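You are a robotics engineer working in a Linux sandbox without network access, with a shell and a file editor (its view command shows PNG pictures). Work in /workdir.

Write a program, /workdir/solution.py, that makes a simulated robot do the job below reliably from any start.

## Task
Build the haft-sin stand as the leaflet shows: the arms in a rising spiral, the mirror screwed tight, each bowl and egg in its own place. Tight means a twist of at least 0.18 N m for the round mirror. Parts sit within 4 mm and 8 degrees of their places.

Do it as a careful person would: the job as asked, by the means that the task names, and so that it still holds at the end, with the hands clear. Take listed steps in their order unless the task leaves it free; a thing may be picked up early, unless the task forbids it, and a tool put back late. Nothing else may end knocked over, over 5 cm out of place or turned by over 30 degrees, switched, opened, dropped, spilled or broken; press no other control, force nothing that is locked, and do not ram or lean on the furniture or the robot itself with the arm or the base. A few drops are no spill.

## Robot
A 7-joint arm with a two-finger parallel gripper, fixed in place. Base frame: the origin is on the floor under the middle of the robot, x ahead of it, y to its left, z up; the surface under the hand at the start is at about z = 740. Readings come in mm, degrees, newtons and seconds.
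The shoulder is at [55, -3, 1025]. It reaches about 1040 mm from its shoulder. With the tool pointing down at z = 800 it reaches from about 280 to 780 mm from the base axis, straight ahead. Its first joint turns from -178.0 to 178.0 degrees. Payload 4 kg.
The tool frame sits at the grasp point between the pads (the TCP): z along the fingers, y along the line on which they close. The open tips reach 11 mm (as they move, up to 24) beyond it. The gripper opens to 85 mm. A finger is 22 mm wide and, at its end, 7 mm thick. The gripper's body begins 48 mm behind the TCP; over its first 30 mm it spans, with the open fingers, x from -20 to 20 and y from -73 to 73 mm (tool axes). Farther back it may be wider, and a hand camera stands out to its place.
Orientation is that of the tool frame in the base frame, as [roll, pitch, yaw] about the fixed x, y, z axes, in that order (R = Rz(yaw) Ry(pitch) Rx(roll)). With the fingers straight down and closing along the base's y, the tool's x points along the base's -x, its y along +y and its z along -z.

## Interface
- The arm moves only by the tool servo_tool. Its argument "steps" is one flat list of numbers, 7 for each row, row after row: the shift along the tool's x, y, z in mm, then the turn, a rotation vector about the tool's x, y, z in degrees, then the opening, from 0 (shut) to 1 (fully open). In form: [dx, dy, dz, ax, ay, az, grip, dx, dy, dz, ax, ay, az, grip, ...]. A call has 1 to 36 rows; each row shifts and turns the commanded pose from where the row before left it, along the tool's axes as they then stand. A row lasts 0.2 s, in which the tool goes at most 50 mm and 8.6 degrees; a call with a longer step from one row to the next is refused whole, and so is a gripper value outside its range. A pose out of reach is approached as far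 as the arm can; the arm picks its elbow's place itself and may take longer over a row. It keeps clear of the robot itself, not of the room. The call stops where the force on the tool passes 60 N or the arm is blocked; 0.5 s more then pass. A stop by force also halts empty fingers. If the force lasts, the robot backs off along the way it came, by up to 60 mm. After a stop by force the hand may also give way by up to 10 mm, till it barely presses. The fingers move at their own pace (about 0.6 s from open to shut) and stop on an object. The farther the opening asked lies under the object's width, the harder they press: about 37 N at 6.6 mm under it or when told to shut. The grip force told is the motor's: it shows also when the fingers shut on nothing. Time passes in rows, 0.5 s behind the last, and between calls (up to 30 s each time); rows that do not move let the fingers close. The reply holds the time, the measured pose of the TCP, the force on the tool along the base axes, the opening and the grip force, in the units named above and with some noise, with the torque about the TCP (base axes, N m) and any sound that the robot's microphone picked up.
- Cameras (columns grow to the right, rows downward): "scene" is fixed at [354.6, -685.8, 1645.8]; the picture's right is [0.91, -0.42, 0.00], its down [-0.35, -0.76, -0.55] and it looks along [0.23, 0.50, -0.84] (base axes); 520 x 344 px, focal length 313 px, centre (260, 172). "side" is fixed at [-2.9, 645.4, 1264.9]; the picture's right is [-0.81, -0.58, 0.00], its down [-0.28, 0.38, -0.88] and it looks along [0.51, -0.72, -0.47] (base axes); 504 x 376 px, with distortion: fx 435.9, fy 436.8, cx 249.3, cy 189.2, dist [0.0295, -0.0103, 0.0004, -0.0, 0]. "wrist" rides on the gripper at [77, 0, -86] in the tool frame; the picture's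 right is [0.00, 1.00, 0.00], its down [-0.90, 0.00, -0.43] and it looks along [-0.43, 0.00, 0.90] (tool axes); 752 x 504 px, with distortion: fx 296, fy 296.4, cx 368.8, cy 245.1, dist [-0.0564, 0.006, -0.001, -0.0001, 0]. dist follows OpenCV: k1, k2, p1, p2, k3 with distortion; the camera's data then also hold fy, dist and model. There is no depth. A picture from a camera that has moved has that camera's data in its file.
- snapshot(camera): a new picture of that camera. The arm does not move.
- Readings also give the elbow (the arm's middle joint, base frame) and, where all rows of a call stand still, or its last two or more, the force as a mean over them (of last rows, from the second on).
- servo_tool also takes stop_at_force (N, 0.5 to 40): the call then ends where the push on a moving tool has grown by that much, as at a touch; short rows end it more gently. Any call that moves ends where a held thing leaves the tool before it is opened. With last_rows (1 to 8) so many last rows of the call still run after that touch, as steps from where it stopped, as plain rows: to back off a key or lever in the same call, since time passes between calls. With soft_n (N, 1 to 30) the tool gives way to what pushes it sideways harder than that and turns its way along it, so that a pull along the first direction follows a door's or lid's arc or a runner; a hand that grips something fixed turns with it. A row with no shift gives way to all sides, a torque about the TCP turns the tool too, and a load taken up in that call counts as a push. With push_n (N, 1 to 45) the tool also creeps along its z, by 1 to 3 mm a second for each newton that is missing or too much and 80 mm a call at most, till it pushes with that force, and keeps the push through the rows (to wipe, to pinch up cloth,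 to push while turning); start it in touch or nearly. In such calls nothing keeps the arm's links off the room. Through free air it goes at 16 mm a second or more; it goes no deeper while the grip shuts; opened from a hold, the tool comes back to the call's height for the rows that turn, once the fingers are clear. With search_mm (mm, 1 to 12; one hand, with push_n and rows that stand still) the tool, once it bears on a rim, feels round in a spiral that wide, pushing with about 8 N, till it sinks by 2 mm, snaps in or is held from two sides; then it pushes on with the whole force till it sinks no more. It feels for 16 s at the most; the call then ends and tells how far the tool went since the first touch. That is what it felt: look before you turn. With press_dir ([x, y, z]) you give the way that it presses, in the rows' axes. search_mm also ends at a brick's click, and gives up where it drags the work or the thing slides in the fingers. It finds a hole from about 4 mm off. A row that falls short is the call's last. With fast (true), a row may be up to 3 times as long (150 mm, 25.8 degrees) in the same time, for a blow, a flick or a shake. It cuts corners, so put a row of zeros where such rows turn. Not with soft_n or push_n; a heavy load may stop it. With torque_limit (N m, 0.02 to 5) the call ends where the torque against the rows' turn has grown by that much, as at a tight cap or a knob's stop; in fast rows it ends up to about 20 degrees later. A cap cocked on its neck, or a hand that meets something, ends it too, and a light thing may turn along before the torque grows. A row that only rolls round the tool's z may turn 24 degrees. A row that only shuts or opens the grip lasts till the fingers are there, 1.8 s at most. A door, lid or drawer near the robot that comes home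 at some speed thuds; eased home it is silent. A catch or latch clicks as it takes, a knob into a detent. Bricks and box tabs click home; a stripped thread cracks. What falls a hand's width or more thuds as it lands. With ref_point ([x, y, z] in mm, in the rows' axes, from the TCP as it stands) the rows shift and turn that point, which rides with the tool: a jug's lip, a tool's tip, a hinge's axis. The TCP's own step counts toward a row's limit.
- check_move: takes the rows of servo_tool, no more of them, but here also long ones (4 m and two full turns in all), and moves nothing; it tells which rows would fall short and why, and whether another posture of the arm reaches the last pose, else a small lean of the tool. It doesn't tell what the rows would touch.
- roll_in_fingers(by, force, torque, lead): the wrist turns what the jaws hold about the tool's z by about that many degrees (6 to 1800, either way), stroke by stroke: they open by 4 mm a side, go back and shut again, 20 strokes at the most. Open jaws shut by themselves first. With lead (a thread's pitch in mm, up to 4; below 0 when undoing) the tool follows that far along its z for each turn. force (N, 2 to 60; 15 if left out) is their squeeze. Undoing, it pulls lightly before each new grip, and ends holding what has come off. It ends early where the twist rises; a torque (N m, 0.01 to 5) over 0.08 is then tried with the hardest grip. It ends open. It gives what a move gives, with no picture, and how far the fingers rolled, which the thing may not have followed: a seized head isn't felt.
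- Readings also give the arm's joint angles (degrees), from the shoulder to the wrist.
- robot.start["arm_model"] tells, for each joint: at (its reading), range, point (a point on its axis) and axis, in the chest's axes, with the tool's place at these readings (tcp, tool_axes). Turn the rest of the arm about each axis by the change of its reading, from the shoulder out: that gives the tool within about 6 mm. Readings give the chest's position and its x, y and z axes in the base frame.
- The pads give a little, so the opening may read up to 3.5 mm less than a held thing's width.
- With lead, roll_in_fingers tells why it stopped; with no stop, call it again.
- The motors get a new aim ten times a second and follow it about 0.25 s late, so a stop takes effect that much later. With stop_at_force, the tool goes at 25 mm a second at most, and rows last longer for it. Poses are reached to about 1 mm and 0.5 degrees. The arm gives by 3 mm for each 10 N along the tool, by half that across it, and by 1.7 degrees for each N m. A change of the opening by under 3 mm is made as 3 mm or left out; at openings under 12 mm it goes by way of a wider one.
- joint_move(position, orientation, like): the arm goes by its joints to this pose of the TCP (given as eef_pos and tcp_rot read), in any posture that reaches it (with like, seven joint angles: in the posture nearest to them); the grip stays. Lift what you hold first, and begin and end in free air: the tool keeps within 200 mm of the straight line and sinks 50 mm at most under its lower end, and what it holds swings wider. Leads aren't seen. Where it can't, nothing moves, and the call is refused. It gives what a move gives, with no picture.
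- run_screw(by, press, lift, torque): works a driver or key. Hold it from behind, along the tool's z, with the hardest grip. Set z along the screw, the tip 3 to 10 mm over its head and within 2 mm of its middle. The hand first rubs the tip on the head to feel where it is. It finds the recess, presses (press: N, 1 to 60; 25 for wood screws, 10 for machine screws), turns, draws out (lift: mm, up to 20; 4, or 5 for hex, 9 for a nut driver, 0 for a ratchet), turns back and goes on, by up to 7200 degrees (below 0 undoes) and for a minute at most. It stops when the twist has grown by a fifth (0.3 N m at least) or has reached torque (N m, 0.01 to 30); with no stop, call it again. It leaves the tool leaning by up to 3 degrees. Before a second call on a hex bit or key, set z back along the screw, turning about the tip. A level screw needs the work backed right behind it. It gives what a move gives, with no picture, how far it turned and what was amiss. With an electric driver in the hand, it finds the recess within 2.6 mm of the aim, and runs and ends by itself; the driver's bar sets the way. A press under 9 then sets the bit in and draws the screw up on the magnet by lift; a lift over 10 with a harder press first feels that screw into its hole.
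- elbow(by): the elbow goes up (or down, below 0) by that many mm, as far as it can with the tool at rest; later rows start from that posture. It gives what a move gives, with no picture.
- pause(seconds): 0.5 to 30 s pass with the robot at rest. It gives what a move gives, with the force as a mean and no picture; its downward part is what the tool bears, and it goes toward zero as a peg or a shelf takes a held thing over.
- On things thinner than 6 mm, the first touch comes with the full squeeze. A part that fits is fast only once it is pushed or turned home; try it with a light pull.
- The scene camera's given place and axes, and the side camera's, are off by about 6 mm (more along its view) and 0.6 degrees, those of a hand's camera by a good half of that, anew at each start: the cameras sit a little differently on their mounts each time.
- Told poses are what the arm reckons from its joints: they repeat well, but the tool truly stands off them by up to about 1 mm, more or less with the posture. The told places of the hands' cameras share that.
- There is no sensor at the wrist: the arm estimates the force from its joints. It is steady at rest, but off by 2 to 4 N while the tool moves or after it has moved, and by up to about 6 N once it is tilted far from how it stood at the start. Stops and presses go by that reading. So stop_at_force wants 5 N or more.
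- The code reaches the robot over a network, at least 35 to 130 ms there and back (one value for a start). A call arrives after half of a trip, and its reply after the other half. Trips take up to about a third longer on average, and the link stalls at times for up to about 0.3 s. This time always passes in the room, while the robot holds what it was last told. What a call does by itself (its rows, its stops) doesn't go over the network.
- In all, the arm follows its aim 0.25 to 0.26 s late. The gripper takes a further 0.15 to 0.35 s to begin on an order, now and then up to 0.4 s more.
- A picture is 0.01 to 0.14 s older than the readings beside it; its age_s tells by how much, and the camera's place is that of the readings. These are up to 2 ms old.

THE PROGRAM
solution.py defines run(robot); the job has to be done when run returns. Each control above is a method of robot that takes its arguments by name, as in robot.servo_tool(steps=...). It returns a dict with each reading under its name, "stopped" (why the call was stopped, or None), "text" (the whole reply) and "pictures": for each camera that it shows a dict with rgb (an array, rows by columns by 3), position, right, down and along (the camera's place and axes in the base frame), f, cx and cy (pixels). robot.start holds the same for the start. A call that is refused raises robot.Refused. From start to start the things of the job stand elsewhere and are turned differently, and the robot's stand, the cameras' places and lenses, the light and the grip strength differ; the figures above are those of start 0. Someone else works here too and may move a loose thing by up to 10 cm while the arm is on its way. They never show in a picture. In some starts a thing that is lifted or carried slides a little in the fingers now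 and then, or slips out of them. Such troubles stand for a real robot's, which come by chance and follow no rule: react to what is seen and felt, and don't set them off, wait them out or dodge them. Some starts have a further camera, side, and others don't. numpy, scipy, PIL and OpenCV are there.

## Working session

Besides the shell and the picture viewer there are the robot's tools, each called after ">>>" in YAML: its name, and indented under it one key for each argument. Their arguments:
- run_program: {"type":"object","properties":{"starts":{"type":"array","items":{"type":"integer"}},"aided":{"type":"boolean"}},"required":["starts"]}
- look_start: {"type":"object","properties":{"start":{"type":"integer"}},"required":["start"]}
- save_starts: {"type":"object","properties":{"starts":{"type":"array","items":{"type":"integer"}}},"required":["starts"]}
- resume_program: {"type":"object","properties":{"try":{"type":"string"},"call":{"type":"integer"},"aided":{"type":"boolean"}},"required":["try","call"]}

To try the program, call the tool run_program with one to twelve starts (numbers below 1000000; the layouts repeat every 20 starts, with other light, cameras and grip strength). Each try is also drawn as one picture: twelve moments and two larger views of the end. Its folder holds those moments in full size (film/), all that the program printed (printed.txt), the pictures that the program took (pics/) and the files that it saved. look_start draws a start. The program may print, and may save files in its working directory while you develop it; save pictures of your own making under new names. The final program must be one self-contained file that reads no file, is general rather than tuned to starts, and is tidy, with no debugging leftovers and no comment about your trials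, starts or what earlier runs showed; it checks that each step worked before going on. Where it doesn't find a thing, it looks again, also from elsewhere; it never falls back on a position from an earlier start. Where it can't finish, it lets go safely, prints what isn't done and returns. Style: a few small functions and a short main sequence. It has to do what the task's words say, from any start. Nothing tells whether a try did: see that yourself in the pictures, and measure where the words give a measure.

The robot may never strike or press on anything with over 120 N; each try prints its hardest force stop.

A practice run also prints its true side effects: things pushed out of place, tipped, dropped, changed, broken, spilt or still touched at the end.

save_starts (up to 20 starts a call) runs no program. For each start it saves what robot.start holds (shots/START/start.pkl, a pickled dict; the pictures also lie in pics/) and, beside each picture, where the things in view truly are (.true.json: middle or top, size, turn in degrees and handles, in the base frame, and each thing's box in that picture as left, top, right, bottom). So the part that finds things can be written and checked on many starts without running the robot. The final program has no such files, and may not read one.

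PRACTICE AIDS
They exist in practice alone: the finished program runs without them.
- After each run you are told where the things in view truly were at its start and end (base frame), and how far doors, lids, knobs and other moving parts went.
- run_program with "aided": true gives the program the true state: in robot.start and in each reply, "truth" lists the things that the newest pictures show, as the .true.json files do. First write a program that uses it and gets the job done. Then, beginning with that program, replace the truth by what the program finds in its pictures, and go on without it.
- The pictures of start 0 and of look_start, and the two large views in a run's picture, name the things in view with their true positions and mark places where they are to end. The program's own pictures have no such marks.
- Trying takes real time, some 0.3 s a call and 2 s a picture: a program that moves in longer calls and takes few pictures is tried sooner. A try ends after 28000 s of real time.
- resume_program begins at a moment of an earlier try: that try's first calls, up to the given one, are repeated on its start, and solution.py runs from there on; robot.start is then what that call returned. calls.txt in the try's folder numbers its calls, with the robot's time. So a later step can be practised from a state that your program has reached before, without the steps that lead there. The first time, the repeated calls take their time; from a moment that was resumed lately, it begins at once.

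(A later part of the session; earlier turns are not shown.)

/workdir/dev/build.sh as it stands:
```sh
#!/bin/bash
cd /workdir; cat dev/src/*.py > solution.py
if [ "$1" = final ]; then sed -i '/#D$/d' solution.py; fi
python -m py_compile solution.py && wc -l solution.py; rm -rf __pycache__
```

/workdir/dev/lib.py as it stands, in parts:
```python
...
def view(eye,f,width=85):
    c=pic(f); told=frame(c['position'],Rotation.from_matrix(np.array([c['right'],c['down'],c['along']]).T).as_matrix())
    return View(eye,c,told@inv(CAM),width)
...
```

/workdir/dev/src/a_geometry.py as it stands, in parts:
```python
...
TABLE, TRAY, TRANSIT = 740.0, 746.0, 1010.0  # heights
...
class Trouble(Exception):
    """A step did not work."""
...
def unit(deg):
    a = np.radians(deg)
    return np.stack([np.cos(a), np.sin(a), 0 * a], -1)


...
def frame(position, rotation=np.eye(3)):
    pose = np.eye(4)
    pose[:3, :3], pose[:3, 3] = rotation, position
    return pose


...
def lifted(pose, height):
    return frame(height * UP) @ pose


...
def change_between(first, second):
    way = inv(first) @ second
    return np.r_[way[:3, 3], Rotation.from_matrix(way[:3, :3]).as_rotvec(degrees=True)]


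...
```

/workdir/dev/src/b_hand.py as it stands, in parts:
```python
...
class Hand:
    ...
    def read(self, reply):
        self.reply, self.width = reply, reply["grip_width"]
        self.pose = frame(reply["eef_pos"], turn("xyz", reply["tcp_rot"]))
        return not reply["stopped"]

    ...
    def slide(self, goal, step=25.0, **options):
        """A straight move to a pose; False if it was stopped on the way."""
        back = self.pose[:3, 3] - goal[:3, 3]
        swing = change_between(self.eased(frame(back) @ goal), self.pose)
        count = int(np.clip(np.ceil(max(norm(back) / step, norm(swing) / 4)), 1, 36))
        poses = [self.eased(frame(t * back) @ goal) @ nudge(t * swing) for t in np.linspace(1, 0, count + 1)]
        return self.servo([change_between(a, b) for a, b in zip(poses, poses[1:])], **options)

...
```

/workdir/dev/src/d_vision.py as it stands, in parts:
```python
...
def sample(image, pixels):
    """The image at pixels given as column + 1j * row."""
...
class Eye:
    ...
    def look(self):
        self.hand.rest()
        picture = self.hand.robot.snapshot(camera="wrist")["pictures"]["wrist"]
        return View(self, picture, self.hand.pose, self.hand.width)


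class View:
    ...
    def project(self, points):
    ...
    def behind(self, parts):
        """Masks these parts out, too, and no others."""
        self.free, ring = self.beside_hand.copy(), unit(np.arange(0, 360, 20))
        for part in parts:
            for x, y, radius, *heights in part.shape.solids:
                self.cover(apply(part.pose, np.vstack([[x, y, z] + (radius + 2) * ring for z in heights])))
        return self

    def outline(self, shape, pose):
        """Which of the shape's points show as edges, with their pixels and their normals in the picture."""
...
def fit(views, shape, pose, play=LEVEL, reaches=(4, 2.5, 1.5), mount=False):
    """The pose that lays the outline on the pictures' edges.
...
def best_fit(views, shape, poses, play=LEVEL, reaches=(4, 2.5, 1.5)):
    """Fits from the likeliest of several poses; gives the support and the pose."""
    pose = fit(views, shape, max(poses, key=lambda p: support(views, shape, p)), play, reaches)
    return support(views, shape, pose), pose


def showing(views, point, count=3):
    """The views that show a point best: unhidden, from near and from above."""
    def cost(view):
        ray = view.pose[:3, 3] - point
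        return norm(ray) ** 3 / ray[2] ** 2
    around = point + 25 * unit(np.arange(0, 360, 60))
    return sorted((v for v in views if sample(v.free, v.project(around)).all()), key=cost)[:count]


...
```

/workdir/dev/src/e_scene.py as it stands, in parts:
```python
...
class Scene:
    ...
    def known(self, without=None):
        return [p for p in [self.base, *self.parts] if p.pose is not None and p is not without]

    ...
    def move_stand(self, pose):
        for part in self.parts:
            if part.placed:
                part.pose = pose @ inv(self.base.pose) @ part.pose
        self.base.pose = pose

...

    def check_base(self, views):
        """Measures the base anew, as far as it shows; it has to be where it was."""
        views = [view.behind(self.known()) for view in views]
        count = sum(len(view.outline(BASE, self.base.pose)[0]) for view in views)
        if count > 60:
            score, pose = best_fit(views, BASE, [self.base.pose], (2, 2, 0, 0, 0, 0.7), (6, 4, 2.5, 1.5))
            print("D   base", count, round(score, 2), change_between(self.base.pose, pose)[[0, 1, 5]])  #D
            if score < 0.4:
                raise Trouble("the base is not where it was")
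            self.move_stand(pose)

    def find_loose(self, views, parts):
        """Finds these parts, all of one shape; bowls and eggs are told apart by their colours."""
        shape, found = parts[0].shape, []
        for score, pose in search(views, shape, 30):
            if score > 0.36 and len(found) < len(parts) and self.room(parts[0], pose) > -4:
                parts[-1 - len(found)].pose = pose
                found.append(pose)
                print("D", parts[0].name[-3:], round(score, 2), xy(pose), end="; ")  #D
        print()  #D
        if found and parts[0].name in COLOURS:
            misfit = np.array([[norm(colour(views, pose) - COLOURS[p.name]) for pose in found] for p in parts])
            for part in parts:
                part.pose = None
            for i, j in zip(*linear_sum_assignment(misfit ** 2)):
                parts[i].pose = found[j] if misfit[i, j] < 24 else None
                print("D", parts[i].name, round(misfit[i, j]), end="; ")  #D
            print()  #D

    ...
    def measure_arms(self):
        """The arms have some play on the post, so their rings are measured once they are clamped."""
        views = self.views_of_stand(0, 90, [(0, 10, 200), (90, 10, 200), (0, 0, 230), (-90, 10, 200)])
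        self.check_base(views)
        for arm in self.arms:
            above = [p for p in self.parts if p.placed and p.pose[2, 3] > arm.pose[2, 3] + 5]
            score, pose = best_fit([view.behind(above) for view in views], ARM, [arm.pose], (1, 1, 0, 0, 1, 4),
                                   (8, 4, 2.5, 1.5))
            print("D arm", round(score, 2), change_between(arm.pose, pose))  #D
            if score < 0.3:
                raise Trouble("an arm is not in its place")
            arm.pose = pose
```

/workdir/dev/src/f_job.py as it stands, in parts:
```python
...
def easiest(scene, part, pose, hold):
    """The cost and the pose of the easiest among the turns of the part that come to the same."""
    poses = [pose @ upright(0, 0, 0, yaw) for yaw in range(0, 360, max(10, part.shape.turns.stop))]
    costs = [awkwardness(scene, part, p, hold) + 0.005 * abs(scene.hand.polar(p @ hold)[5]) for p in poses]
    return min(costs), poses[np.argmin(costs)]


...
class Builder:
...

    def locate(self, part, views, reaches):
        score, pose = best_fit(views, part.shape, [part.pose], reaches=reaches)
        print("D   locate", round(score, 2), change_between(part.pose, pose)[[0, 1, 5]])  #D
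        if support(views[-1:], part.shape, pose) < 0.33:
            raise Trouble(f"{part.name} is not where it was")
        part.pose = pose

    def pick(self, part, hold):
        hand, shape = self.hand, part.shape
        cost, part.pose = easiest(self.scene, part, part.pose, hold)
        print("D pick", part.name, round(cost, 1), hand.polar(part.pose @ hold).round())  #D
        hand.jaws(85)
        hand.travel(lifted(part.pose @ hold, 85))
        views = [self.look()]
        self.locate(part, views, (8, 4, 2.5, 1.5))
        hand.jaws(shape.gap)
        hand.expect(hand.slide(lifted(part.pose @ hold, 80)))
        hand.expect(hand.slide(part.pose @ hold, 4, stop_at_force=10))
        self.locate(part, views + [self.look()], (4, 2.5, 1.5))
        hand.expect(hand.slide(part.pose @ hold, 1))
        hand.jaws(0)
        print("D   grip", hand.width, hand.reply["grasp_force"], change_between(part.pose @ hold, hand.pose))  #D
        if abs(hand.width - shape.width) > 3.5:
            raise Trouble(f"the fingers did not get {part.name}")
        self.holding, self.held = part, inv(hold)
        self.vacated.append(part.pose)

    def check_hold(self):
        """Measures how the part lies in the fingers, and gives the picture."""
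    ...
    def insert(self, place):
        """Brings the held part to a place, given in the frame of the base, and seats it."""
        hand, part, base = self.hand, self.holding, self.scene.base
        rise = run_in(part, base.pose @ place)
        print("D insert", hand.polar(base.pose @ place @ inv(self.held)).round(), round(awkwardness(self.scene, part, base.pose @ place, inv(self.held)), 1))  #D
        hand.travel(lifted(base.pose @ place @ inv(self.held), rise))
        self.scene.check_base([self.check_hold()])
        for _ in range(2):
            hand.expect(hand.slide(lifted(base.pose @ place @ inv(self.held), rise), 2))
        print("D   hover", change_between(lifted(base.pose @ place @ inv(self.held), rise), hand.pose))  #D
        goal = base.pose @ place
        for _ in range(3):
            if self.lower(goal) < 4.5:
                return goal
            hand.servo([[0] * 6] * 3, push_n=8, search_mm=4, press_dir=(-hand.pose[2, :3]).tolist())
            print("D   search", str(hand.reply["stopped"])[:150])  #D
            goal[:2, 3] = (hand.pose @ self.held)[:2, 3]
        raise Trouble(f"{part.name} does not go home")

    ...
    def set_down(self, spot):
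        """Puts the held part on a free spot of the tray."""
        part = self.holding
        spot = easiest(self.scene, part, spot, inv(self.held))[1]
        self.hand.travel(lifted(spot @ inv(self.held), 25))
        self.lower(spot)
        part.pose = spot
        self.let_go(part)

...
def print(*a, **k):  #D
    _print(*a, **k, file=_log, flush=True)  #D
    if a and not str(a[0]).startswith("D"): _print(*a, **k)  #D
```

>>> resume_program:
  try: "025_start2"
  call: 246
  aided: true

```text
start 2: the program ran to its end; ended at 867 s after 135 calls; force stops 0; side effects: haftsin arm5 is still touched; picture: runs/030_start2/film.png
truly, at the start (base frame, mm): marble base middle [381.0, 480.0, 814.0], turned -69.0 degrees; ring arm middle [29.0, 612.0, 753.0], turned -136.0 degrees; ring arm middle [70.0, 565.0, 753.0], turned 44.0 degrees; ring arm middle [116.0, 521.0, 753.0], turned -136.0 degrees; ring arm middle [-17.0, 657.0, 753.0], turned 44.0 degrees; ring arm middle [104.0, 771.0, 753.0], turned -136.0 degrees; ring arm middle [146.0, 724.0, 753.0], turned 44.0 degrees; ring arm middle [191.0, 680.0, 753.0], turned -136.0 degrees; small bowl of garlic middle [663.0, 214.0, 776.0], turned -44.0 degrees; small bowl of wheat sprouts middle [540.0, 211.0, 774.0], turned -44.0 degrees; small bowl of samanu pudding middle [540.0, 335.0, 762.0], turned -44.0 degrees; small bowl of senjed berries middle [417.0, 209.0, 766.0], turned -44.0 degrees; small bowl of apple middle [602.0, 151.0, 776.0], turned -44.0 degrees; small bowl of sumac middle [602.0, 274.0, 766.0], turned -44.0 degrees; small bowl of coins middle [478.0, 272.0, 764.0], turned -44.0 degrees; red painted egg middle [451.0, 75.0, 773.0], turned -44.0 degrees
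truly, at the end (base frame, mm): marble base middle [381.0, 480.0, 814.0], turned -69.0 degrees; ring arm middle [29.0, 612.0, 753.0], turned -136.0 degrees; ring arm middle [472.0, 495.0, 824.0], turned -5.0 degrees; ring arm middle [116.0, 521.0, 753.0], turned -136.0 degrees; ring arm middle [453.0, 462.0, 810.0], turned -56.0 degrees; ring arm middle [387.0, 481.0, 783.0], turned -157.0 degrees; ring arm middle [457.0, 529.0, 908.0], turned 48.0 degrees; ring arm middle [416.0, 456.0, 797.0], turned -106.0 degrees; small bowl of garlic middle [663.0, 214.0, 776.0], turned -44.0 degrees; small bowl of wheat sprouts middle [540.0, 211.0, 774.0], turned -44.0 degrees; small bowl of samanu pudding middle [540.0, 335.0, 762.0], turned -44.0 degrees; small bowl of senjed berries middle [417.0, 209.0, 766.0], turned -44.0 degrees; small bowl of apple middle [602.0, 151.0, 776.0], turned -44.0 degrees; small bowl of sumac middle [602.0, 274.0, 766.0], turned -44.0 degrees; small bowl of coins middle [478.0, 272.0, 764.0], turned -44.0 degrees; red painted egg middle [451.0, 75.0, 773.0], turned -44.0 degrees
1 0.0 0.0 [(np.float64(0.1), [-0.5, -1.6, 1.2])] [([458.0, 531.0, 839.0], 0), ([458.0, 530.0, 901.0], 0)]
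1 1.0 -5.76757446081267e-18 [(np.float64(-0.5), [-1.3, -0.6, 1.5])] [([458.0, 530.0, 839.0], 1), ([459.0, 531.0, 901.0], 1)]
1 -1.0 5.76757446081267e-18 [(np.float64(-2.8), [0.8, -0.1, 0.4])] [([458.0, 530.0, 837.0], 4), ([459.0, 530.0, 904.0], 3)]
1 -5.76757446081267e-18 1.0 [(np.float64(4.1), [1.7, -0.1, 1.3]), (np.float64(3.3), [0.4, -1.0, 1.1]), (np.float64(2.8), [0.1, -1.3, 0.6])] [([457.0, 530.0, 843.0], 4), ([457.0, 530.0, 902.0], 3)]
1 5.76757446081267e-18 -1.0 [(np.float64(-2.7), [-1.0, -0.4, 0.7])] [([457.0, 530.0, 837.0], 4), ([461.0, 530.0, 903.0], 3)]
1 2.0 -1.153514892162534e-17 [(np.float64(-1.9), [-4.1, -3.0, 0.8])] [([458.0, 530.0, 838.0], 3), ([458.0, 532.0, 903.0], 3)]
1 -2.0 1.153514892162534e-17 [(np.float64(-2.8), [1.3, -0.7, 1.3])] [([457.0, 530.0, 837.0], 3), ([457.0, 529.0, 903.0], 3)]
3 0.0 0.0 [(np.float64(-2.8), [-4.2, -0.5, 0.6])] [([458.0, 530.0, 837.0], 4), ([458.0, 530.0, 903.0], 3)]
3 1.0 -5.76757446081267e-18 [(np.float64(-2.6), [-2.5, -2.7, 1.3])] [([458.0, 530.0, 837.0], 4), ([459.0, 531.0, 903.0], 3)]
3 -1.0 5.76757446081267e-18 [(np.float64(-3.0), [-1.3, 1.4, 1.3])] [([458.0, 530.0, 837.0], 4), ([458.0, 529.0, 903.0], 3)]
3 -5.76757446081267e-18 1.0 [(np.float64(4.2), [1.4, -1.6, -2.7]), (np.float64(-2.1), [1.6, -4.0, 0.0])] [([458.0, 530.0, 838.0], 3), ([458.0, 531.0, 903.0], 3)]
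3 5.76757446081267e-18 -1.0 [(np.float64(-3.0), [-4.0, -1.4, 0.4])] [([458.0, 530.0, 837.0], 4), ([458.0, 530.0, 903.0], 3)]
3 2.0 -1.153514892162534e-17 [(np.float64(9.7), [-0.8, -0.7, -1.3]), (np.float64(10.1), [-0.4, -1.3, -0.2]), (np.float64(9.6), [-0.3, -1.7, 0.2]), (np.float64(9.0), [-0.8, -2.0, -1.7]), (np.float64(9.5), [-0.9, -1.7, -0.9]), (np.float64(8.8), [-1.1, -1.4, -1.4]), (np.float64(8.9), [-0.7, -2.2, -1.0])] [([457.0, 529.0, 853.0], 27), ([459.0, 530.0, 906.0], 27)]
3 -2.0 1.153514892162534e-17 [(np.float64(7.1), [0.6, -0.8, -0.3]), (np.float64(6.8), [0.2, -0.5, -0.1]), (np.float64(6.7), [-0.3, -1.3, 0.1]), (np.float64(6.4), [-0.5, -1.2, 0.3]), (np.float64(6.4), [-0.1, -1.5, 0.7]), (np.float64(6.4), [0.4, -1.2, 0.6]), (np.float64(6.3), [0.0, -1.8, -0.3])] [([457.0, 528.0, 851.0], 30), ([457.0, 529.0, 908.0], 28)]
```

```bash
cd /workdir/dev && python - <<'EOF'
p='src/e_scene.py'; s=open(p).read()
a=s.index("    def check_base"); b=s.index("    def find_loose")
s=s[:a]+'''    def check_base(self, views):
        """Measures the base anew, as far as it shows; it has to be about where it was."""
        views = [view.behind(self.known()) for view in views]
        count = sum(len(view.outline(BASE, self.base.pose)[0]) for view in views)
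        if count > 60:
            score, pose = best_fit(views, BASE, [self.base.pose], (0.08, 0.08, 0, 0, 0, 0.04))
            loose, moved = best_fit(views, BASE, [pose], (2, 2, 0, 0, 0, 0.7), (6, 4, 2.5, 1.5))
            print("D   base", count, round(score, 2), change_between(self.base.pose, pose)[[0, 1, 5]], round(loose, 2), change_between(self.base.pose, moved)[[0, 1, 5]])  #D
            if score < max(0.4, loose - 0.15):
                raise Trouble("the base is not where it was")
            self.move_stand(pose)

'''+s[b:]
s=s.replace('''        self.check_base(views)
        for arm in self.arms:''','''        self.move_stand(fit([view.behind(self.known()) for view in views], BASE, self.base.pose, reaches=(8, 4, 2.5, 1.5)))
        self.check_base(views)
        for arm in self.arms:''')
open(p,'w').write(s)
p='src/d_vision.py'; s=open(p).read()
s=s.replace('''def showing(''','''def around(pose, span, step=1.5):
    """Level shifts of a pose."""
    shifts = np.arange(-span, span + 0.1, step)
    return [frame([x, y, 0]) @ pose for x in shifts for y in shifts]


def showing(''')
s=s.replace('''    around = point + 25 * unit(np.arange(0, 360, 60))
    return sorted((v for v in views if sample(v.free, v.project(around)).all()), key=cost)[:count]''','''    ring = point + 25 * unit(np.arange(0, 360, 60))
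    return sorted((v for v in views if sample(v.free, v.project(ring)).all()), key=cost)[:count]''')
open(p,'w').write(s)
p='src/f_job.py'; s=open(p).read()
s=s.replace('''    def locate(self, part, views, reaches):
        score, pose = best_fit(views, part.shape, [part.pose], reaches=reaches)''','''    def locate(self, part, views, span):
        score, pose = best_fit(views, part.shape, around(part.pose, span))''')
s=s.replace("self.locate(part, views, (8, 4, 2.5, 1.5))","self.locate(part, views, 6)").replace("self.locate(part, views + [self.look()], (4, 2.5, 1.5))","self.locate(part, views + [self.look()], 1.5)")
s=s.replace('''        goal = base.pose @ place
        for _ in range(3):''','''        goal = base.pose @ place
        if part.shape is ARM:
            hand.slide(lifted(goal @ inv(self.held), rise - 30), 1, stop_at_force=9)
            print("D   entry", hand.reply["ft_force"], hand.reply["ft_torque"], bool(hand.reply["stopped"]))  #D
            self.check_hold()
            if part.pose[2, 2] < np.cos(np.radians(5)):
                raise Trouble("an arm catches on the post")
        for _ in range(3):''')
s=s.replace('''        spot = easiest(self.scene, part, spot, inv(self.held))[1]
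''','''        self.hand.slide(lifted(self.hand.pose, max(0, TRANSIT - self.hand.pose[2, 3])))
        self.check_hold()
        spot = easiest(self.scene, part, spot, inv(self.held))[1]
''')
open(p,'w').write(s)
EOF
./build.sh
```

```text
989 solution.py
```

>>> run_program:
  starts: [7,8,9,10,11,12,13,14,15,16]

```text
start 7: the program ran to its end; ended at 2465 s after 1242 calls; force stops 0; side effects: none; picture: runs/031_start7/film.png
truly, at the start (base frame, mm): marble base middle [423.0, 468.0, 814.0], turned -34.0 degrees; ring arm middle [107.0, 600.0, 753.0], turned -133.0 degrees; ring arm middle [152.0, 555.0, 753.0], turned 47.0 degrees; ring arm middle [200.0, 514.0, 753.0], turned -133.0 degrees; ring arm middle [59.0, 641.0, 753.0], turned 47.0 degrees; ring arm middle [172.0, 763.0, 753.0], turned -133.0 degrees; ring arm middle [217.0, 718.0, 753.0], turned 47.0 degrees; ring arm middle [265.0, 677.0, 753.0], turned -133.0 degrees; small bowl of garlic middle [738.0, 224.0, 776.0], turned -41.0 degrees; small bowl of wheat sprouts middle [615.0, 214.0, 774.0], turned -41.0 degrees; small bowl of samanu pudding middle [607.0, 338.0, 762.0], turned -41.0 degrees; small bowl of senjed berries middle [492.0, 204.0, 766.0], turned -41.0 degrees; small bowl of apple middle [680.0, 158.0, 776.0], turned -41.0 degrees; small bowl of sumac middle [672.0, 281.0, 766.0], turned -41.0 degrees; small bowl of coins middle [550.0, 271.0, 764.0], turned -41.0 degrees; red painted egg middle [534.0, 73.0, 773.0], turned -41.0 degrees
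truly, at the end (base frame, mm): marble base middle [422.0, 469.0, 814.0], turned -35.0 degrees; ring arm middle [407.0, 509.0, 867.0], turned -179.0 degrees; ring arm middle [459.0, 553.0, 839.0], turned 79.0 degrees; ring arm middle [463.0, 468.0, 797.0], turned -74.0 degrees; ring arm middle [490.0, 531.0, 825.0], turned 28.0 degrees; ring arm middle [426.0, 474.0, 783.0], turned -125.0 degrees; ring arm middle [491.0, 494.0, 811.0], turned -22.0 degrees; ring arm middle [423.0, 543.0, 853.0], turned 130.0 degrees; small bowl of garlic middle [523.0, 549.0, 853.0], turned -36.0 degrees; small bowl of wheat sprouts middle [405.0, 443.0, 809.0], turned -49.0 degrees; small bowl of samanu pudding middle [474.0, 431.0, 811.0], turned -166.0 degrees; small bowl of senjed berries middle [526.0, 479.0, 829.0], turned -96.0 degrees; small bowl of apple middle [466.0, 591.0, 867.0], turned -16.0 degrees; small bowl of sumac middle [399.0, 572.0, 871.0], turned 35.0 degrees; small bowl of coins middle [319.0, 312.0, 755.0], turned 115.0 degrees; red painted egg middle [534.0, 73.0, 773.0], turned -41.0 degrees
Trouble: a move was stopped (the held thing left the tool; the commanded pose is now the measured one)
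Trouble: coins is not to be seen
Trouble: coins is not to be seen
Trouble: coins is not to be seen
Not done: coins is not to be seen. Not in place: coins, yellow egg, blue egg, red egg, pink egg

start 8: the program ran to its end; ended at 2411 s after 1158 calls; force stops 0; side effects: none; picture: runs/031_start8/film.png
truly, at the start (base frame, mm): marble base middle [425.0, 512.0, 814.0], turned -47.0 degrees; ring arm middle [65.0, 679.0, 753.0], turned -145.0 degrees; ring arm middle [99.0, 626.0, 753.0], turned 35.0 degrees; ring arm middle [137.0, 575.0, 753.0], turned -145.0 degrees; ring arm middle [27.0, 730.0, 753.0], turned 35.0 degrees; ring arm middle [163.0, 825.0, 753.0], turned -145.0 degrees; ring arm middle [197.0, 771.0, 753.0], turned 35.0 degrees; ring arm middle [235.0, 721.0, 753.0], turned -145.0 degrees; small bowl of garlic middle [711.0, 248.0, 776.0], turned -41.0 degrees; small bowl of wheat sprouts middle [588.0, 239.0, 774.0], turned -41.0 degrees; small bowl of samanu pudding middle [581.0, 362.0, 762.0], turned -41.0 degrees; small bowl of senjed berries middle [465.0, 229.0, 766.0], turned -41.0 degrees; small bowl of apple middle [653.0, 182.0, 776.0], turned -41.0 degrees; small bowl of sumac middle [646.0, 305.0, 766.0], turned -41.0 degrees; small bowl of coins middle [523.0, 296.0, 764.0], turned -41.0 degrees; red painted egg middle [507.0, 97.0, 773.0], turned -41.0 degrees
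truly, at the end (base frame, mm): marble base middle [425.0, 512.0, 814.0], turned -47.0 degrees; ring arm middle [419.0, 554.0, 867.0], turned 170.0 degrees; ring arm middle [498.0, 521.0, 811.0], turned -34.0 degrees; ring arm middle [441.0, 584.0, 853.0], turned 118.0 degrees; ring arm middle [503.0, 558.0, 825.0], turned 17.0 degrees; ring arm middle [430.0, 516.0, 783.0], turned -137.0 degrees; ring arm middle [478.0, 586.0, 839.0], turned 67.0 degrees; ring arm middle [465.0, 502.0, 797.0], turned -85.0 degrees; small bowl of garlic middle [540.0, 569.0, 853.0], turned -38.0 degrees; small bowl of wheat sprouts middle [402.0, 489.0, 809.0], turned -37.0 degrees; small bowl of samanu pudding middle [468.0, 465.0, 811.0], turned -78.0 degrees; small bowl of senjed berries middle [529.0, 500.0, 829.0], turned -88.0 degrees; small bowl of apple middle [493.0, 621.0, 867.0], turned 40.0 degrees; small bowl of sumac middle [424.0, 618.0, 871.0], turned -108.0 degrees; small bowl of coins middle [382.0, 560.0, 883.0], turned -88.0 degrees; red painted egg middle [315.0, 502.0, 779.0], turned -128.0 degrees
Trouble: sprouts is not where it was
The stand is built.

start 9: the program ran to its end; ended at 1876 s after 1005 calls; force stops 0; side effects: none; picture: runs/031_start9/film.png
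truly, at the start (base frame, mm): marble base middle [540.0, 21.0, 814.0], turned -101.0 degrees; ring arm middle [397.0, 333.0, 753.0], turned 180.0 degrees; ring arm middle [395.0, 270.0, 753.0], turned 0.0 degrees; ring arm middle [397.0, 207.0, 753.0], turned 180.0 degrees; ring arm middle [395.0, 397.0, 753.0], turned 0.0 degrees; ring arm middle [561.0, 396.0, 753.0], turned 180.0 degrees; ring arm middle [559.0, 333.0, 753.0], turned 0.0 degrees; ring arm middle [561.0, 270.0, 753.0], turned 180.0 degrees; small bowl of garlic middle [585.0, -395.0, 776.0], turned -90.0 degrees; small bowl of wheat sprouts middle [497.0, -308.0, 774.0], turned -90.0 degrees; small bowl of samanu pudding middle [585.0, -222.0, 762.0], turned -90.0 degrees; small bowl of senjed berries middle [409.0, -222.0, 766.0], turned -90.0 degrees; small bowl of apple middle [497.0, -395.0, 776.0], turned -90.0 degrees; small bowl of sumac middle [585.0, -308.0, 766.0], turned -90.0 degrees; small bowl of coins middle [497.0, -222.0, 764.0], turned -90.0 degrees; red painted egg middle [337.0, -340.0, 773.0], turned -90.0 degrees
truly, at the end (base frame, mm): marble base middle [543.0, 22.0, 814.0], turned -102.0 degrees; ring arm middle [549.0, 21.0, 783.0], turned 168.0 degrees; ring arm middle [626.0, -16.0, 825.0], turned -39.0 degrees; ring arm middle [574.0, 52.0, 867.0], turned 114.0 degrees; ring arm middle [634.0, 20.0, 839.0], turned 11.0 degrees; ring arm middle [611.0, 50.0, 853.0], turned 63.0 degrees; ring arm middle [592.0, -32.0, 811.0], turned -90.0 degrees; ring arm middle [558.0, -16.0, 797.0], turned -141.0 degrees; small bowl of garlic middle [585.0, -395.0, 776.0], turned -90.0 degrees; small bowl of wheat sprouts middle [511.0, 26.0, 815.0], turned 122.0 degrees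; small bowl of samanu pudding middle [585.0, -222.0, 762.0], turned -90.0 degrees; small bowl of senjed berries middle [409.0, -222.0, 766.0], turned -90.0 degrees; small bowl of apple middle [497.0, -395.0, 776.0], turned -90.0 degrees; small bowl of sumac middle [585.0, -308.0, 766.0], turned -90.0 degrees; small bowl of coins middle [497.0, -222.0, 764.0], turned -90.0 degrees; red painted egg middle [337.0, -340.0, 773.0], turned -90.0 degrees
Trouble: sprouts is not where it was
Trouble: sprouts does not sit in its place
Trouble: sprouts is not to be seen
Trouble: sprouts is not to be seen
Not done: sprouts is not to be seen. Not in place: sprouts, samanu, senjed, garlic, apple, sumac, coins, yellow egg, blue egg, red egg, pink egg

start 10: the program ran to its end; ended at 2329 s after 1146 calls; force stops 0; side effects: none; picture: runs/031_start10/film.png
truly, at the start (base frame, mm): marble base middle [527.0, -11.0, 814.0], turned -101.0 degrees; ring arm middle [387.0, 327.0, 753.0], turned -178.0 degrees; ring arm middle [387.0, 264.0, 753.0], turned 2.0 degrees; ring arm middle [392.0, 201.0, 753.0], turned -178.0 degrees; ring arm middle [383.0, 391.0, 753.0], turned 2.0 degrees; ring arm middle [549.0, 397.0, 753.0], turned -178.0 degrees; ring arm middle [549.0, 334.0, 753.0], turned 2.0 degrees; ring arm middle [554.0, 271.0, 753.0], turned -178.0 degrees; small bowl of garlic middle [584.0, -451.0, 776.0], turned -90.0 degrees; small bowl of wheat sprouts middle [496.0, -365.0, 774.0], turned -90.0 degrees; small bowl of samanu pudding middle [583.0, -278.0, 762.0], turned -90.0 degrees; small bowl of senjed berries middle [407.0, -279.0, 766.0], turned -90.0 degrees; small bowl of apple middle [496.0, -451.0, 776.0], turned -90.0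 degrees; small bowl of sumac middle [584.0, -364.0, 766.0], turned -90.0 degrees; small bowl of coins middle [495.0, -278.0, 764.0], turned -90.0 degrees; red painted egg middle [336.0, -397.0, 773.0], turned -90.0 degrees
truly, at the end (base frame, mm): marble base middle [527.0, -11.0, 814.0], turned -101.0 degrees; ring arm middle [533.0, -13.0, 783.0], turned 170.0 degrees; ring arm middle [577.0, -64.0, 811.0], turned -88.0 degrees; ring arm middle [595.0, 19.0, 853.0], turned 64.0 degrees; ring arm middle [619.0, -10.0, 839.0], turned 13.0 degrees; ring arm middle [543.0, -49.0, 797.0], turned -140.0 degrees; ring arm middle [611.0, -47.0, 825.0], turned -37.0 degrees; ring arm middle [557.0, 19.0, 867.0], turned 115.0 degrees; small bowl of garlic middle [642.0, -70.0, 853.0], turned -50.0 degrees; small bowl of wheat sprouts middle [496.0, -6.0, 809.0], turned -50.0 degrees; small bowl of samanu pudding middle [514.0, -74.0, 811.0], turned -61.0 degrees; small bowl of senjed berries middle [578.0, -102.0, 829.0], turned -131.0 degrees; small bowl of apple middle [656.0, -2.0, 867.0], turned -150.0 degrees; small bowl of sumac middle [612.0, 54.0, 871.0], turned -160.0 degrees; small bowl of coins middle [541.0, 53.0, 883.0], turned -130.0 degrees; red painted egg middle [454.0, 72.0, 779.0], turned -120.0 degrees
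Trouble: a move was stopped (stopped in row 20: the force on the tool changed by as much as was asked; the commanded pose now lies on the row's line, as far along as the tool got)
The stand is built.

start 11: the program crashed; ended at 410 s after 186 calls; force stops 0; side effects: haftsin arm4 is still touched; picture: runs/031_start11/film.png
truly, at the start (base frame, mm): marble base middle [630.0, 99.0, 814.0], turned -71.0 degrees; ring arm middle [477.0, 467.0, 753.0], turned -172.0 degrees; ring arm middle [484.0, 404.0, 753.0], turned 8.0 degrees; ring arm middle [495.0, 342.0, 753.0], turned -172.0 degrees; ring arm middle [466.0, 529.0, 753.0], turned 8.0 degrees; ring arm middle [631.0, 553.0, 753.0], turned -172.0 degrees; ring arm middle [637.0, 490.0, 753.0], turned 8.0 degrees; ring arm middle [649.0, 428.0, 753.0], turned -172.0 degrees; small bowl of garlic middle [688.0, -288.0, 776.0], turned -88.0 degrees; small bowl of wheat sprouts middle [597.0, -204.0, 774.0], turned -88.0 degrees; small bowl of samanu pudding middle [683.0, -115.0, 762.0], turned -88.0 degrees; small bowl of senjed berries middle [507.0, -120.0, 766.0], turned -88.0 degrees; small bowl of apple middle [600.0, -290.0, 776.0], turned -88.0 degrees; small bowl of sumac middle [685.0, -201.0, 766.0], turned -88.0 degrees; small bowl of coins middle [595.0, -117.0, 764.0], turned -88.0 degrees; red painted egg middle [438.0, -240.0, 773.0], turned -88.0 degrees
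truly, at the end (base frame, mm): marble base middle [606.0, 169.0, 814.0], turned -66.0 degrees; ring arm middle [477.0, 467.0, 753.0], turned -172.0 degrees; ring arm middle [484.0, 404.0, 753.0], turned 8.0 degrees; ring arm middle [495.0, 342.0, 753.0], turned -172.0 degrees; ring arm middle [466.0, 529.0, 753.0], turned 8.0 degrees; ring arm middle [610.0, 175.0, 988.0], turned -155.0 degrees; ring arm middle [637.0, 490.0, 753.0], turned 8.0 degrees; ring arm middle [649.0, 428.0, 753.0], turned -172.0 degrees; small bowl of garlic middle [688.0, -288.0, 776.0], turned -88.0 degrees; small bowl of wheat sprouts middle [597.0, -204.0, 774.0], turned -88.0 degrees; small bowl of samanu pudding middle [683.0, -115.0, 762.0], turned -88.0 degrees; small bowl of senjed berries middle [507.0, -120.0, 766.0], turned -88.0 degrees; small bowl of apple middle [600.0, -290.0, 776.0], turned -88.0 degrees; small bowl of sumac middle [685.0, -201.0, 766.0], turned -88.0 degrees; small bowl of coins middle [595.0, -117.0, 764.0], turned -88.0 degrees; red painted egg middle [438.0, -240.0, 773.0], turned -88.0 degrees
Trouble: the base is not where it was
Trouble: an arm is not held well
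Not done: an arm is not held well. Not in place: an arm, an arm, an arm, an arm, an arm, an arm, an arm, the mirror, sprouts, samanu, senjed, garlic, apple, sumac, coins, yellow egg, blue egg, red egg, pink egg
Traceback (most recent call last):
  File "solution.py", line 981, in run
    builder.clear_hand()
    ~~~~~~~~~~~~~~~~~~^^
  File "solution.py", line 946, in clear_hand
    self.set_down(self.vacated[-1])
    ~~~~~~~~~~~~~^^^^^^^^^^^^^^^^^^
  File "solution.py", line 819, in set_down
    self.check_hold()
    ~~~~~~~~~~~~~~~^^
  File "solution.py", line 772, in check_hold
    raise Trouble(f"{part.name} is not held well")
<run_path>.Trouble: an arm is not held well

start 12: the program ran to its end; ended at 2337 s after 1182 calls; force stops 0; side effects: none; picture: runs/031_start12/film.png
truly, at the start (base frame, mm): marble base middle [569.0, -64.0, 814.0], turned -95.0 degrees; ring arm middle [387.0, 320.0, 753.0], turned -179.0 degrees; ring arm middle [386.0, 257.0, 753.0], turned 1.0 degrees; ring arm middle [390.0, 194.0, 753.0], turned -179.0 degrees; ring arm middle [383.0, 384.0, 753.0], turned 1.0 degrees; ring arm middle [549.0, 388.0, 753.0], turned -179.0 degrees; ring arm middle [548.0, 324.0, 753.0], turned 1.0 degrees; ring arm middle [552.0, 261.0, 753.0], turned -179.0 degrees; small bowl of garlic middle [584.0, -426.0, 776.0], turned -89.0 degrees; small bowl of wheat sprouts middle [495.0, -340.0, 774.0], turned -89.0 degrees; small bowl of samanu pudding middle [582.0, -253.0, 762.0], turned -89.0 degrees; small bowl of senjed berries middle [406.0, -255.0, 766.0], turned -89.0 degrees; small bowl of apple middle [496.0, -427.0, 776.0], turned -89.0 degrees; small bowl of sumac middle [583.0, -339.0, 766.0], turned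 -89.0 degrees; small bowl of coins middle [494.0, -254.0, 764.0], turned -89.0 degrees; red painted egg middle [335.0, -374.0, 773.0], turned -89.0 degrees
truly, at the end (base frame, mm): marble base middle [570.0, -63.0, 814.0], turned -96.0 degrees; ring arm middle [597.0, -30.0, 867.0], turned 120.0 degrees; ring arm middle [635.0, -27.0, 853.0], turned 69.0 degrees; ring arm middle [625.0, -111.0, 811.0], turned -83.0 degrees; ring arm middle [656.0, -91.0, 825.0], turned -32.0 degrees; ring arm middle [589.0, -99.0, 797.0], turned -134.0 degrees; ring arm middle [661.0, -54.0, 839.0], turned 18.0 degrees; ring arm middle [576.0, -63.0, 783.0], turned 175.0 degrees; small bowl of garlic middle [688.0, -111.0, 853.0], turned -45.0 degrees; small bowl of wheat sprouts middle [539.0, -60.0, 809.0], turned -106.0 degrees; small bowl of samanu pudding middle [562.0, -127.0, 811.0], turned 145.0 degrees; small bowl of senjed berries middle [630.0, -149.0, 829.0], turned -145.0 degrees; small bowl of apple middle [698.0, -42.0, 867.0], turned -168.0 degrees; small bowl of sumac middle [649.0, 9.0, 871.0], turned 15.0 degrees; small bowl of coins middle [578.0, 3.0, 883.0], turned -135.0 degrees; red painted egg middle [490.0, 15.0, 779.0], turned 175.0 degrees
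Trouble: apple is not where it was
The stand is built.

start 13: the program ran to its end; ended at 2346 s after 1143 calls; force stops 0; side effects: none; picture: runs/031_start13/film.png
truly, at the start (base frame, mm): marble base middle [550.0, 86.0, 814.0], turned -75.0 degrees; ring arm middle [402.0, 421.0, 753.0], turned 177.0 degrees; ring arm middle [397.0, 358.0, 753.0], turned -3.0 degrees; ring arm middle [396.0, 295.0, 753.0], turned 177.0 degrees; ring arm middle [403.0, 484.0, 753.0], turned -3.0 degrees; ring arm middle [569.0, 476.0, 753.0], turned 177.0 degrees; ring arm middle [563.0, 413.0, 753.0], turned -3.0 degrees; ring arm middle [563.0, 350.0, 753.0], turned 177.0 degrees; small bowl of garlic middle [588.0, -317.0, 776.0], turned -85.0 degrees; small bowl of wheat sprouts middle [492.0, -239.0, 774.0], turned -85.0 degrees; small bowl of samanu pudding middle [572.0, -145.0, 762.0], turned -85.0 degrees; small bowl of senjed berries middle [397.0, -161.0, 766.0], turned -85.0 degrees; small bowl of apple middle [500.0, -325.0, 776.0], turned -85.0 degrees; small bowl of sumac middle [580.0, -231.0, 766.0], turned -85.0 degrees; small bowl of coins middle [485.0, -153.0, 764.0], turned -85.0 degrees; red painted egg middle [336.0, -285.0, 773.0], turned -85.0 degrees
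truly, at the end (base frame, mm): marble base middle [551.0, 87.0, 814.0], turned -76.0 degrees; ring arm middle [566.0, 127.0, 867.0], turned 140.0 degrees; ring arm middle [600.0, 143.0, 853.0], turned 89.0 degrees; ring arm middle [581.0, 60.0, 797.0], turned -115.0 degrees; ring arm middle [634.0, 126.0, 839.0], turned 37.0 degrees; ring arm middle [619.0, 60.0, 811.0], turned -64.0 degrees; ring arm middle [642.0, 89.0, 825.0], turned -13.0 degrees; ring arm middle [557.0, 89.0, 783.0], turned -166.0 degrees; small bowl of garlic middle [680.0, 81.0, 853.0], turned -81.0 degrees; small bowl of wheat sprouts middle [520.0, 80.0, 809.0], turned -55.0 degrees; small bowl of samanu pudding middle [566.0, 25.0, 811.0], turned -31.0 degrees; small bowl of senjed berries middle [636.0, 26.0, 829.0], turned -140.0 degrees; small bowl of apple middle [665.0, 148.0, 867.0], turned -150.0 degrees; small bowl of sumac middle [602.0, 181.0, 871.0], turned -151.0 degrees; small bowl of coins middle [537.0, 151.0, 883.0], turned -130.0 degrees; red painted egg middle [450.0, 132.0, 779.0], turned -173.0 degrees
Trouble: sprouts is not where it was
The stand is built.

start 14: the program ran to its end; ended at 2327 s after 1149 calls; force stops 0; side effects: none; picture: runs/031_start14/film.png
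truly, at the start (base frame, mm): marble base middle [457.0, 439.0, 814.0], turned -57.0 degrees; ring arm middle [106.0, 576.0, 753.0], turned -141.0 degrees; ring arm middle [144.0, 526.0, 753.0], turned 39.0 degrees; ring arm middle [186.0, 478.0, 753.0], turned -141.0 degrees; ring arm middle [64.0, 623.0, 753.0], turned 39.0 degrees; ring arm middle [193.0, 729.0, 753.0], turned -141.0 degrees; ring arm middle [231.0, 678.0, 753.0], turned 39.0 degrees; ring arm middle [273.0, 631.0, 753.0], turned -141.0 degrees; small bowl of garlic middle [792.0, 161.0, 776.0], turned -42.0 degrees; small bowl of wheat sprouts middle [669.0, 153.0, 774.0], turned -42.0 degrees; small bowl of samanu pudding middle [664.0, 276.0, 762.0], turned -42.0 degrees; small bowl of senjed berries middle [546.0, 145.0, 766.0], turned -42.0 degrees; small bowl of apple middle [734.0, 95.0, 776.0], turned -42.0 degrees; small bowl of sumac middle [728.0, 219.0, 766.0], turned -42.0 degrees; small bowl of coins middle [605.0, 211.0, 764.0], turned -42.0 degrees; red painted egg middle [586.0, 13.0, 773.0], turned -42.0 degrees
truly, at the end (base frame, mm): marble base middle [457.0, 439.0, 814.0], turned -57.0 degrees; ring arm middle [495.0, 423.0, 797.0], turned -96.0 degrees; ring arm middle [523.0, 503.0, 839.0], turned 57.0 degrees; ring arm middle [486.0, 507.0, 853.0], turned 108.0 degrees; ring arm middle [530.0, 435.0, 811.0], turned -45.0 degrees; ring arm middle [463.0, 443.0, 783.0], turned -148.0 degrees; ring arm middle [543.0, 471.0, 825.0], turned 6.0 degrees; ring arm middle [458.0, 481.0, 867.0], turned 159.0 degrees; small bowl of garlic middle [581.0, 476.0, 853.0], turned -29.0 degrees; small bowl of wheat sprouts middle [430.0, 422.0, 809.0], turned 21.0 degrees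; small bowl of samanu pudding middle [491.0, 385.0, 811.0], turned -29.0 degrees; small bowl of senjed berries middle [557.0, 408.0, 829.0], turned -79.0 degrees; small bowl of apple middle [544.0, 535.0, 867.0], turned 161.0 degrees; small bowl of sumac middle [474.0, 544.0, 871.0], turned -109.0 degrees; small bowl of coins middle [423.0, 495.0, 883.0], turned -80.0 degrees; red painted egg middle [347.0, 451.0, 779.0], turned 91.0 degrees
The stand is built.

start 15: the program ran to its end; ended at 2370 s after 1165 calls; force stops 0; side effects: none; picture: runs/031_start15/film.png
truly, at the start (base frame, mm): marble base middle [421.0, 427.0, 814.0], turned -49.0 degrees; ring arm middle [82.0, 552.0, 753.0], turned -128.0 degrees; ring arm middle [130.0, 510.0, 753.0], turned 52.0 degrees; ring arm middle [181.0, 473.0, 753.0], turned -128.0 degrees; ring arm middle [31.0, 589.0, 753.0], turned 52.0 degrees; ring arm middle [134.0, 719.0, 753.0], turned -128.0 degrees; ring arm middle [182.0, 678.0, 753.0], turned 52.0 degrees; ring arm middle [233.0, 641.0, 753.0], turned -128.0 degrees; small bowl of garlic middle [721.0, 148.0, 776.0], turned -50.0 degrees; small bowl of wheat sprouts middle [598.0, 157.0, 774.0], turned -50.0 degrees; small bowl of samanu pudding middle [609.0, 280.0, 762.0], turned -50.0 degrees; small bowl of senjed berries middle [475.0, 166.0, 766.0], turned -50.0 degrees; small bowl of apple middle [654.0, 91.0, 776.0], turned -50.0 degrees; small bowl of sumac middle [665.0, 214.0, 766.0], turned -50.0 degrees; small bowl of coins middle [542.0, 223.0, 764.0], turned -50.0 degrees; red painted egg middle [497.0, 29.0, 773.0], turned -50.0 degrees
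truly, at the end (base frame, mm): marble base middle [422.0, 427.0, 814.0], turned -49.0 degrees; ring arm middle [441.0, 499.0, 853.0], turned 115.0 degrees; ring arm middle [502.0, 470.0, 825.0], turned 14.0 degrees; ring arm middle [461.0, 416.0, 797.0], turned -88.0 degrees; ring arm middle [478.0, 499.0, 839.0], turned 64.0 degrees; ring arm middle [426.0, 431.0, 783.0], turned -139.0 degrees; ring arm middle [494.0, 434.0, 811.0], turned -37.0 degrees; ring arm middle [417.0, 470.0, 867.0], turned 167.0 degrees; small bowl of garlic middle [539.0, 480.0, 853.0], turned -49.0 degrees; small bowl of wheat sprouts middle [397.0, 407.0, 809.0], turned -50.0 degrees; small bowl of samanu pudding middle [462.0, 378.0, 811.0], turned -90.0 degrees; small bowl of senjed berries middle [525.0, 411.0, 829.0], turned -88.0 degrees; small bowl of apple middle [495.0, 533.0, 867.0], turned -109.0 degrees; small bowl of sumac middle [424.0, 534.0, 871.0], turned -149.0 degrees; small bowl of coins middle [380.0, 479.0, 883.0], turned -83.0 degrees; red painted egg middle [310.0, 422.0, 779.0], turned -140.0 degrees
Trouble: coins is not where it was
The stand is built.

start 16: the program ran to its end; ended at 2168 s after 1102 calls; force stops 0; side effects: none; picture: runs/031_start16/film.png
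truly, at the start (base frame, mm): marble base middle [442.0, 496.0, 814.0], turned -35.0 degrees; ring arm middle [92.0, 596.0, 753.0], turned -123.0 degrees; ring arm middle [144.0, 559.0, 753.0], turned 57.0 degrees; ring arm middle [198.0, 527.0, 753.0], turned -123.0 degrees; ring arm middle [37.0, 628.0, 753.0], turned 57.0 degrees; ring arm middle [127.0, 768.0, 753.0], turned -123.0 degrees; ring arm middle [179.0, 732.0, 753.0], turned 57.0 degrees; ring arm middle [234.0, 700.0, 753.0], turned -123.0 degrees; small bowl of garlic middle [748.0, 190.0, 776.0], turned -45.0 degrees; small bowl of wheat sprouts middle [624.0, 189.0, 774.0], turned -45.0 degrees; small bowl of samanu pudding middle [626.0, 312.0, 762.0], turned -45.0 degrees; small bowl of senjed berries middle [501.0, 188.0, 766.0], turned -45.0 degrees; small bowl of apple middle [685.0, 128.0, 776.0], turned -45.0 degrees; small bowl of sumac middle [687.0, 251.0, 766.0], turned -45.0 degrees; small bowl of coins middle [563.0, 250.0, 764.0], turned -45.0 degrees; red painted egg middle [533.0, 54.0, 773.0], turned -45.0 degrees
truly, at the end (base frame, mm): marble base middle [440.0, 498.0, 814.0], turned -37.0 degrees; ring arm middle [510.0, 519.0, 811.0], turned -26.0 degrees; ring arm middle [444.0, 572.0, 853.0], turned 127.0 degrees; ring arm middle [481.0, 495.0, 797.0], turned -77.0 degrees; ring arm middle [510.0, 556.0, 825.0], turned 25.0 degrees; ring arm middle [444.0, 503.0, 783.0], turned -128.0 degrees; ring arm middle [481.0, 580.0, 839.0], turned 76.0 degrees; ring arm middle [427.0, 539.0, 867.0], turned 178.0 degrees; small bowl of garlic middle [545.0, 573.0, 853.0], turned -42.0 degrees; small bowl of wheat sprouts middle [421.0, 473.0, 809.0], turned -43.0 degrees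; small bowl of samanu pudding middle [490.0, 458.0, 811.0], turned -163.0 degrees; small bowl of senjed berries middle [545.0, 502.0, 829.0], turned -82.0 degrees; small bowl of apple middle [685.0, 128.0, 776.0], turned -45.0 degrees; small bowl of sumac middle [687.0, 251.0, 766.0], turned -45.0 degrees; small bowl of coins middle [563.0, 250.0, 764.0], turned -45.0 degrees; red painted egg middle [533.0, 54.0, 773.0], turned -45.0 degrees
Trouble: apple is not where it was
Trouble: apple is not where it was
Trouble: apple is not where it was
Trouble: apple is not where it was
Not done: apple is not where it was. Not in place: apple, sumac, coins, yellow egg, blue egg, red egg, pink egg
```

```bash
cd /workdir && for s in 7 8 9 10 11 12 13 15 16; do echo == $s; cut -c1-170 runs/031_start$s/log.txt | grep -v '^D uts\|^D egg\|^D yellow\|^D sprouts\|^D ror\|^D arm 0' | grep -B3 -A1 '^Trouble' | head -$([ $s = 9 ] && echo 24 || echo 11); done; echo; grep -h "hold" runs/031_*/log.txt runs/025_*/log.txt | awk '{gsub(/[\[\]]/," "); if ($6-$3>0.08) print}'
```

```text
== 7
D   locate 0.85 [-0.5 -0.  -0. ]
D   grip 55.2 39.9 [ 0.1 -0.3  0.5  0.   0.1 -0.1]
D insert [595.  59. 908. 180.   0. 156.] 0.0
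Trouble: a move was stopped (the held thing left the tool; the commanded pose is now the measured one)
D time 1880.5 [ 353.7  380.2 1010.8] 0.0
--
D coins 55; 
D ins 0.42 [322.2 314.3   0. ]; 
D coins 55; 
Trouble: coins is not to be seen
D time 2045.8 [ 203.8 -394.3 1080.1] 10.1
== 8
D   base 1213 0.86 [-0. -0. -0.] 0.86 [-0.  0.  0.]
D pick sprouts 1.5 [ 579.   24.  787.  180.    0. -134.]
D   locate 0.02 [1.5 9.7 0. ]
Trouble: sprouts is not where it was
D time 1449.7 [588.4 235.8 872.3] 85.2
== 9
D pick sprouts 0.9 [ 534.  -35.  787.  180.    0. -165.]
D   locate 0.57 [-6.1 -0.   0. ]
D   locate 0.24 [-0. -0.  0.]
Trouble: sprouts is not where it was
D time 1341.1 [ 502.1 -310.1  787. ] 65.9
--
D   hover [ 5.8  0.5 -2.4 -0.  -0.8 -1.6]
D   lower 1.7 [-0.8  0.5 -1.5  0.  -0.1  0. ] [-0.7, -0.8, 2.3] True
D   placed 0.02 [ 1.3 -1.1  0.   0.   0.  -0. ]
Trouble: sprouts does not sit in its place
D time 1489.0 [514.2  39.3 894.1] 66.2
--
D samanu 10; D senjed 11; D garlic 7; D apple 10; D sumac 7; D coins 17; 
D samanu 12; D senjed 11; D garlic 6; D apple 10; D sumac 7; D coins 16; 
D samanu 8; D senjed 10; D garlic 6; D apple 7; D sumac 7; D coins 17; 
Trouble: sprouts is not to be seen
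D time 1650.4 [  60.4  419.7 1080. ] 76.3
--
D samanu 9; D senjed 10; D garlic 6; D apple 9; D sumac 6; D coins 7; 
D samanu 14; D senjed 10; D garlic 6; D apple 10; D sumac 7; D coins 16; 
D samanu 10; D senjed 10; D garlic 6; D apple 10; D sumac 7; D coins 10; 
Trouble: sprouts is not to be seen
D time 1834.4 [ 203.7 -394.8 1079.9] 85.3
== 10
D   placed 0.58 [0.7 0.4 0.  0.  0.  0. ]
D pick samanu 3.3 [591. -28. 787. 180.   6. 168.]
D   locate 0.79 [0.3 1.  0. ]
Trouble: a move was stopped (stopped in row 20: the force on the tool changed by as much as was asked; the commanded pose now lies on the row's line, as far along as the 
D time 1443.8 [ 582.1 -276.4  797.4] 66.4
== 11
D insert [579.  10. 804. 180. -20.   9.] 6.0
D   hold 0.77 [-0.3 -3.3] 0.78 [-0.6 -1.2  0.9] 10.1
D   base 230 0.07 [-0.  0.  0.] 0.21 [-6.3 -2.4  5.7]
Trouble: the base is not where it was
D time 249.7 [629.1 103.2 923.8] 10.1
--
D   grip 10.1 31.0 [ 0.  -0.4 -0.2 -0.1  0.3  0.2]
D insert [572.  18. 804. 180. -20.   7.] 6.0
D   hold 0.2 [-0.  -0.7] 0.28 [  1.8 -35.4 -16.1] 10.1
Trouble: an arm is not held well
D time 404.9 [604.8 173.  923.5] 10.1
== 12
D   placed 0.76 [1.  0.3 0.  0.  0.  0. ]
D pick apple 0.6 [ 610.  -44.  787.  180.    0. -116.]
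D   locate 0.03 [-5.1  3.5 -0. ]
Trouble: apple is not where it was
D time 1719.8 [ 495.7 -426.4  872.9] 85.3
== 13
D   base 1115 0.86 [ 0. -0.  0.] 0.86 [ 0. -0.  0.]
D pick sprouts 0.6 [ 493.  -29.  787.  180.    0. -111.]
D   locate 0.06 [ 7.3 -4.5  0. ]
Trouble: sprouts is not where it was
D time 1453.5 [ 490.4 -239.1  871.7] 85.3
== 15
D pick coins 0.7 [ 530.   25.  787.  180.    0. -145.]
D   locate 0.83 [-0.6  1.1 -0. ]
D   locate 0.36 [ 0. -0. -0.]
Trouble: coins is not where it was
D time 1898.4 [541.8 224.1 786.4] 66.3
== 16
D pick apple 4.2 [ 635.   11.  787.  180.   12. -121.]
D   locate 0.59 [-8.1  2.3  0. ]
D   locate 0.44 [-1.6 -1.7  0. ]
Trouble: apple is not where it was
D time 1820.9 [687.6 131.2 786.9] 66.5
--
D pick apple 4.2 [ 635.   11.  787.  180.   12. -121.]
D   locate 0.56 [-7.7  2.3  0. ]
D   locate 0.42 [-1.7 -1.5  0. ]
Trouble: apple is not where it was
D time 1928.5 [686.6 131.1 786.7] 66.5

D   hold 0.25   0.1 -0.6  0.45   1.6 -4.2 -8.4  56.0
D   hold 0.2  -0.  -0.7  0.28    1.8 -35.4 -16.1  10.1
D   hold 0.16  -0.   1.3  0.27    1.  -36.1  -9.2  10.1
D   hold 0.31  1.  0.2  0.44   3.5 -4.8 -9.6  55.6
D   hold 0.58  -0.2  0.2  0.69   0.3 -2.9 -0.7  9.9
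D   hold 0.44  -1.1 -0.   0.52  -6.5 -3.8 -7.8  56.1
D   hold 0.3  -0.8 -0.6  0.76   1.3 -4.9 -0.6  54.7
D   hold 0.39  0.7 0.3  0.5   4.2 -3.6 -9.3  56.0
D   hold 0.37  -0.6 -0.6  0.74   0.7 -7.  -0.7  10.1
D   hold 0.5   0.5 -0.5  0.63  -0.  -3.7  0.   10.1
D   hold 0.16  -2. -0.  0.51   -5.6 -10.7  -7.6  54.7
D   hold 0.53  -1.1 -0.   0.67  -9.3  6.5 15.1  55.6
D   hold 0.27  -0.3 -0.2  0.67   0.7 -6.3  0.   10.1
D   hold 0.32  -0.6 -0.6  0.67   0.3 -5.8 -0.4  10.1
D   hold 0.23  -0.5 -0.4  0.37   -0.2  -9.2 -10.4  55.1
D   hold 0.14  0.6 0.2  0.65   0.2 -8.3 -1.6  10.0
D   hold 0.51  0.9 0.7  0.69   0.6 -3.3  0.   10.1
```

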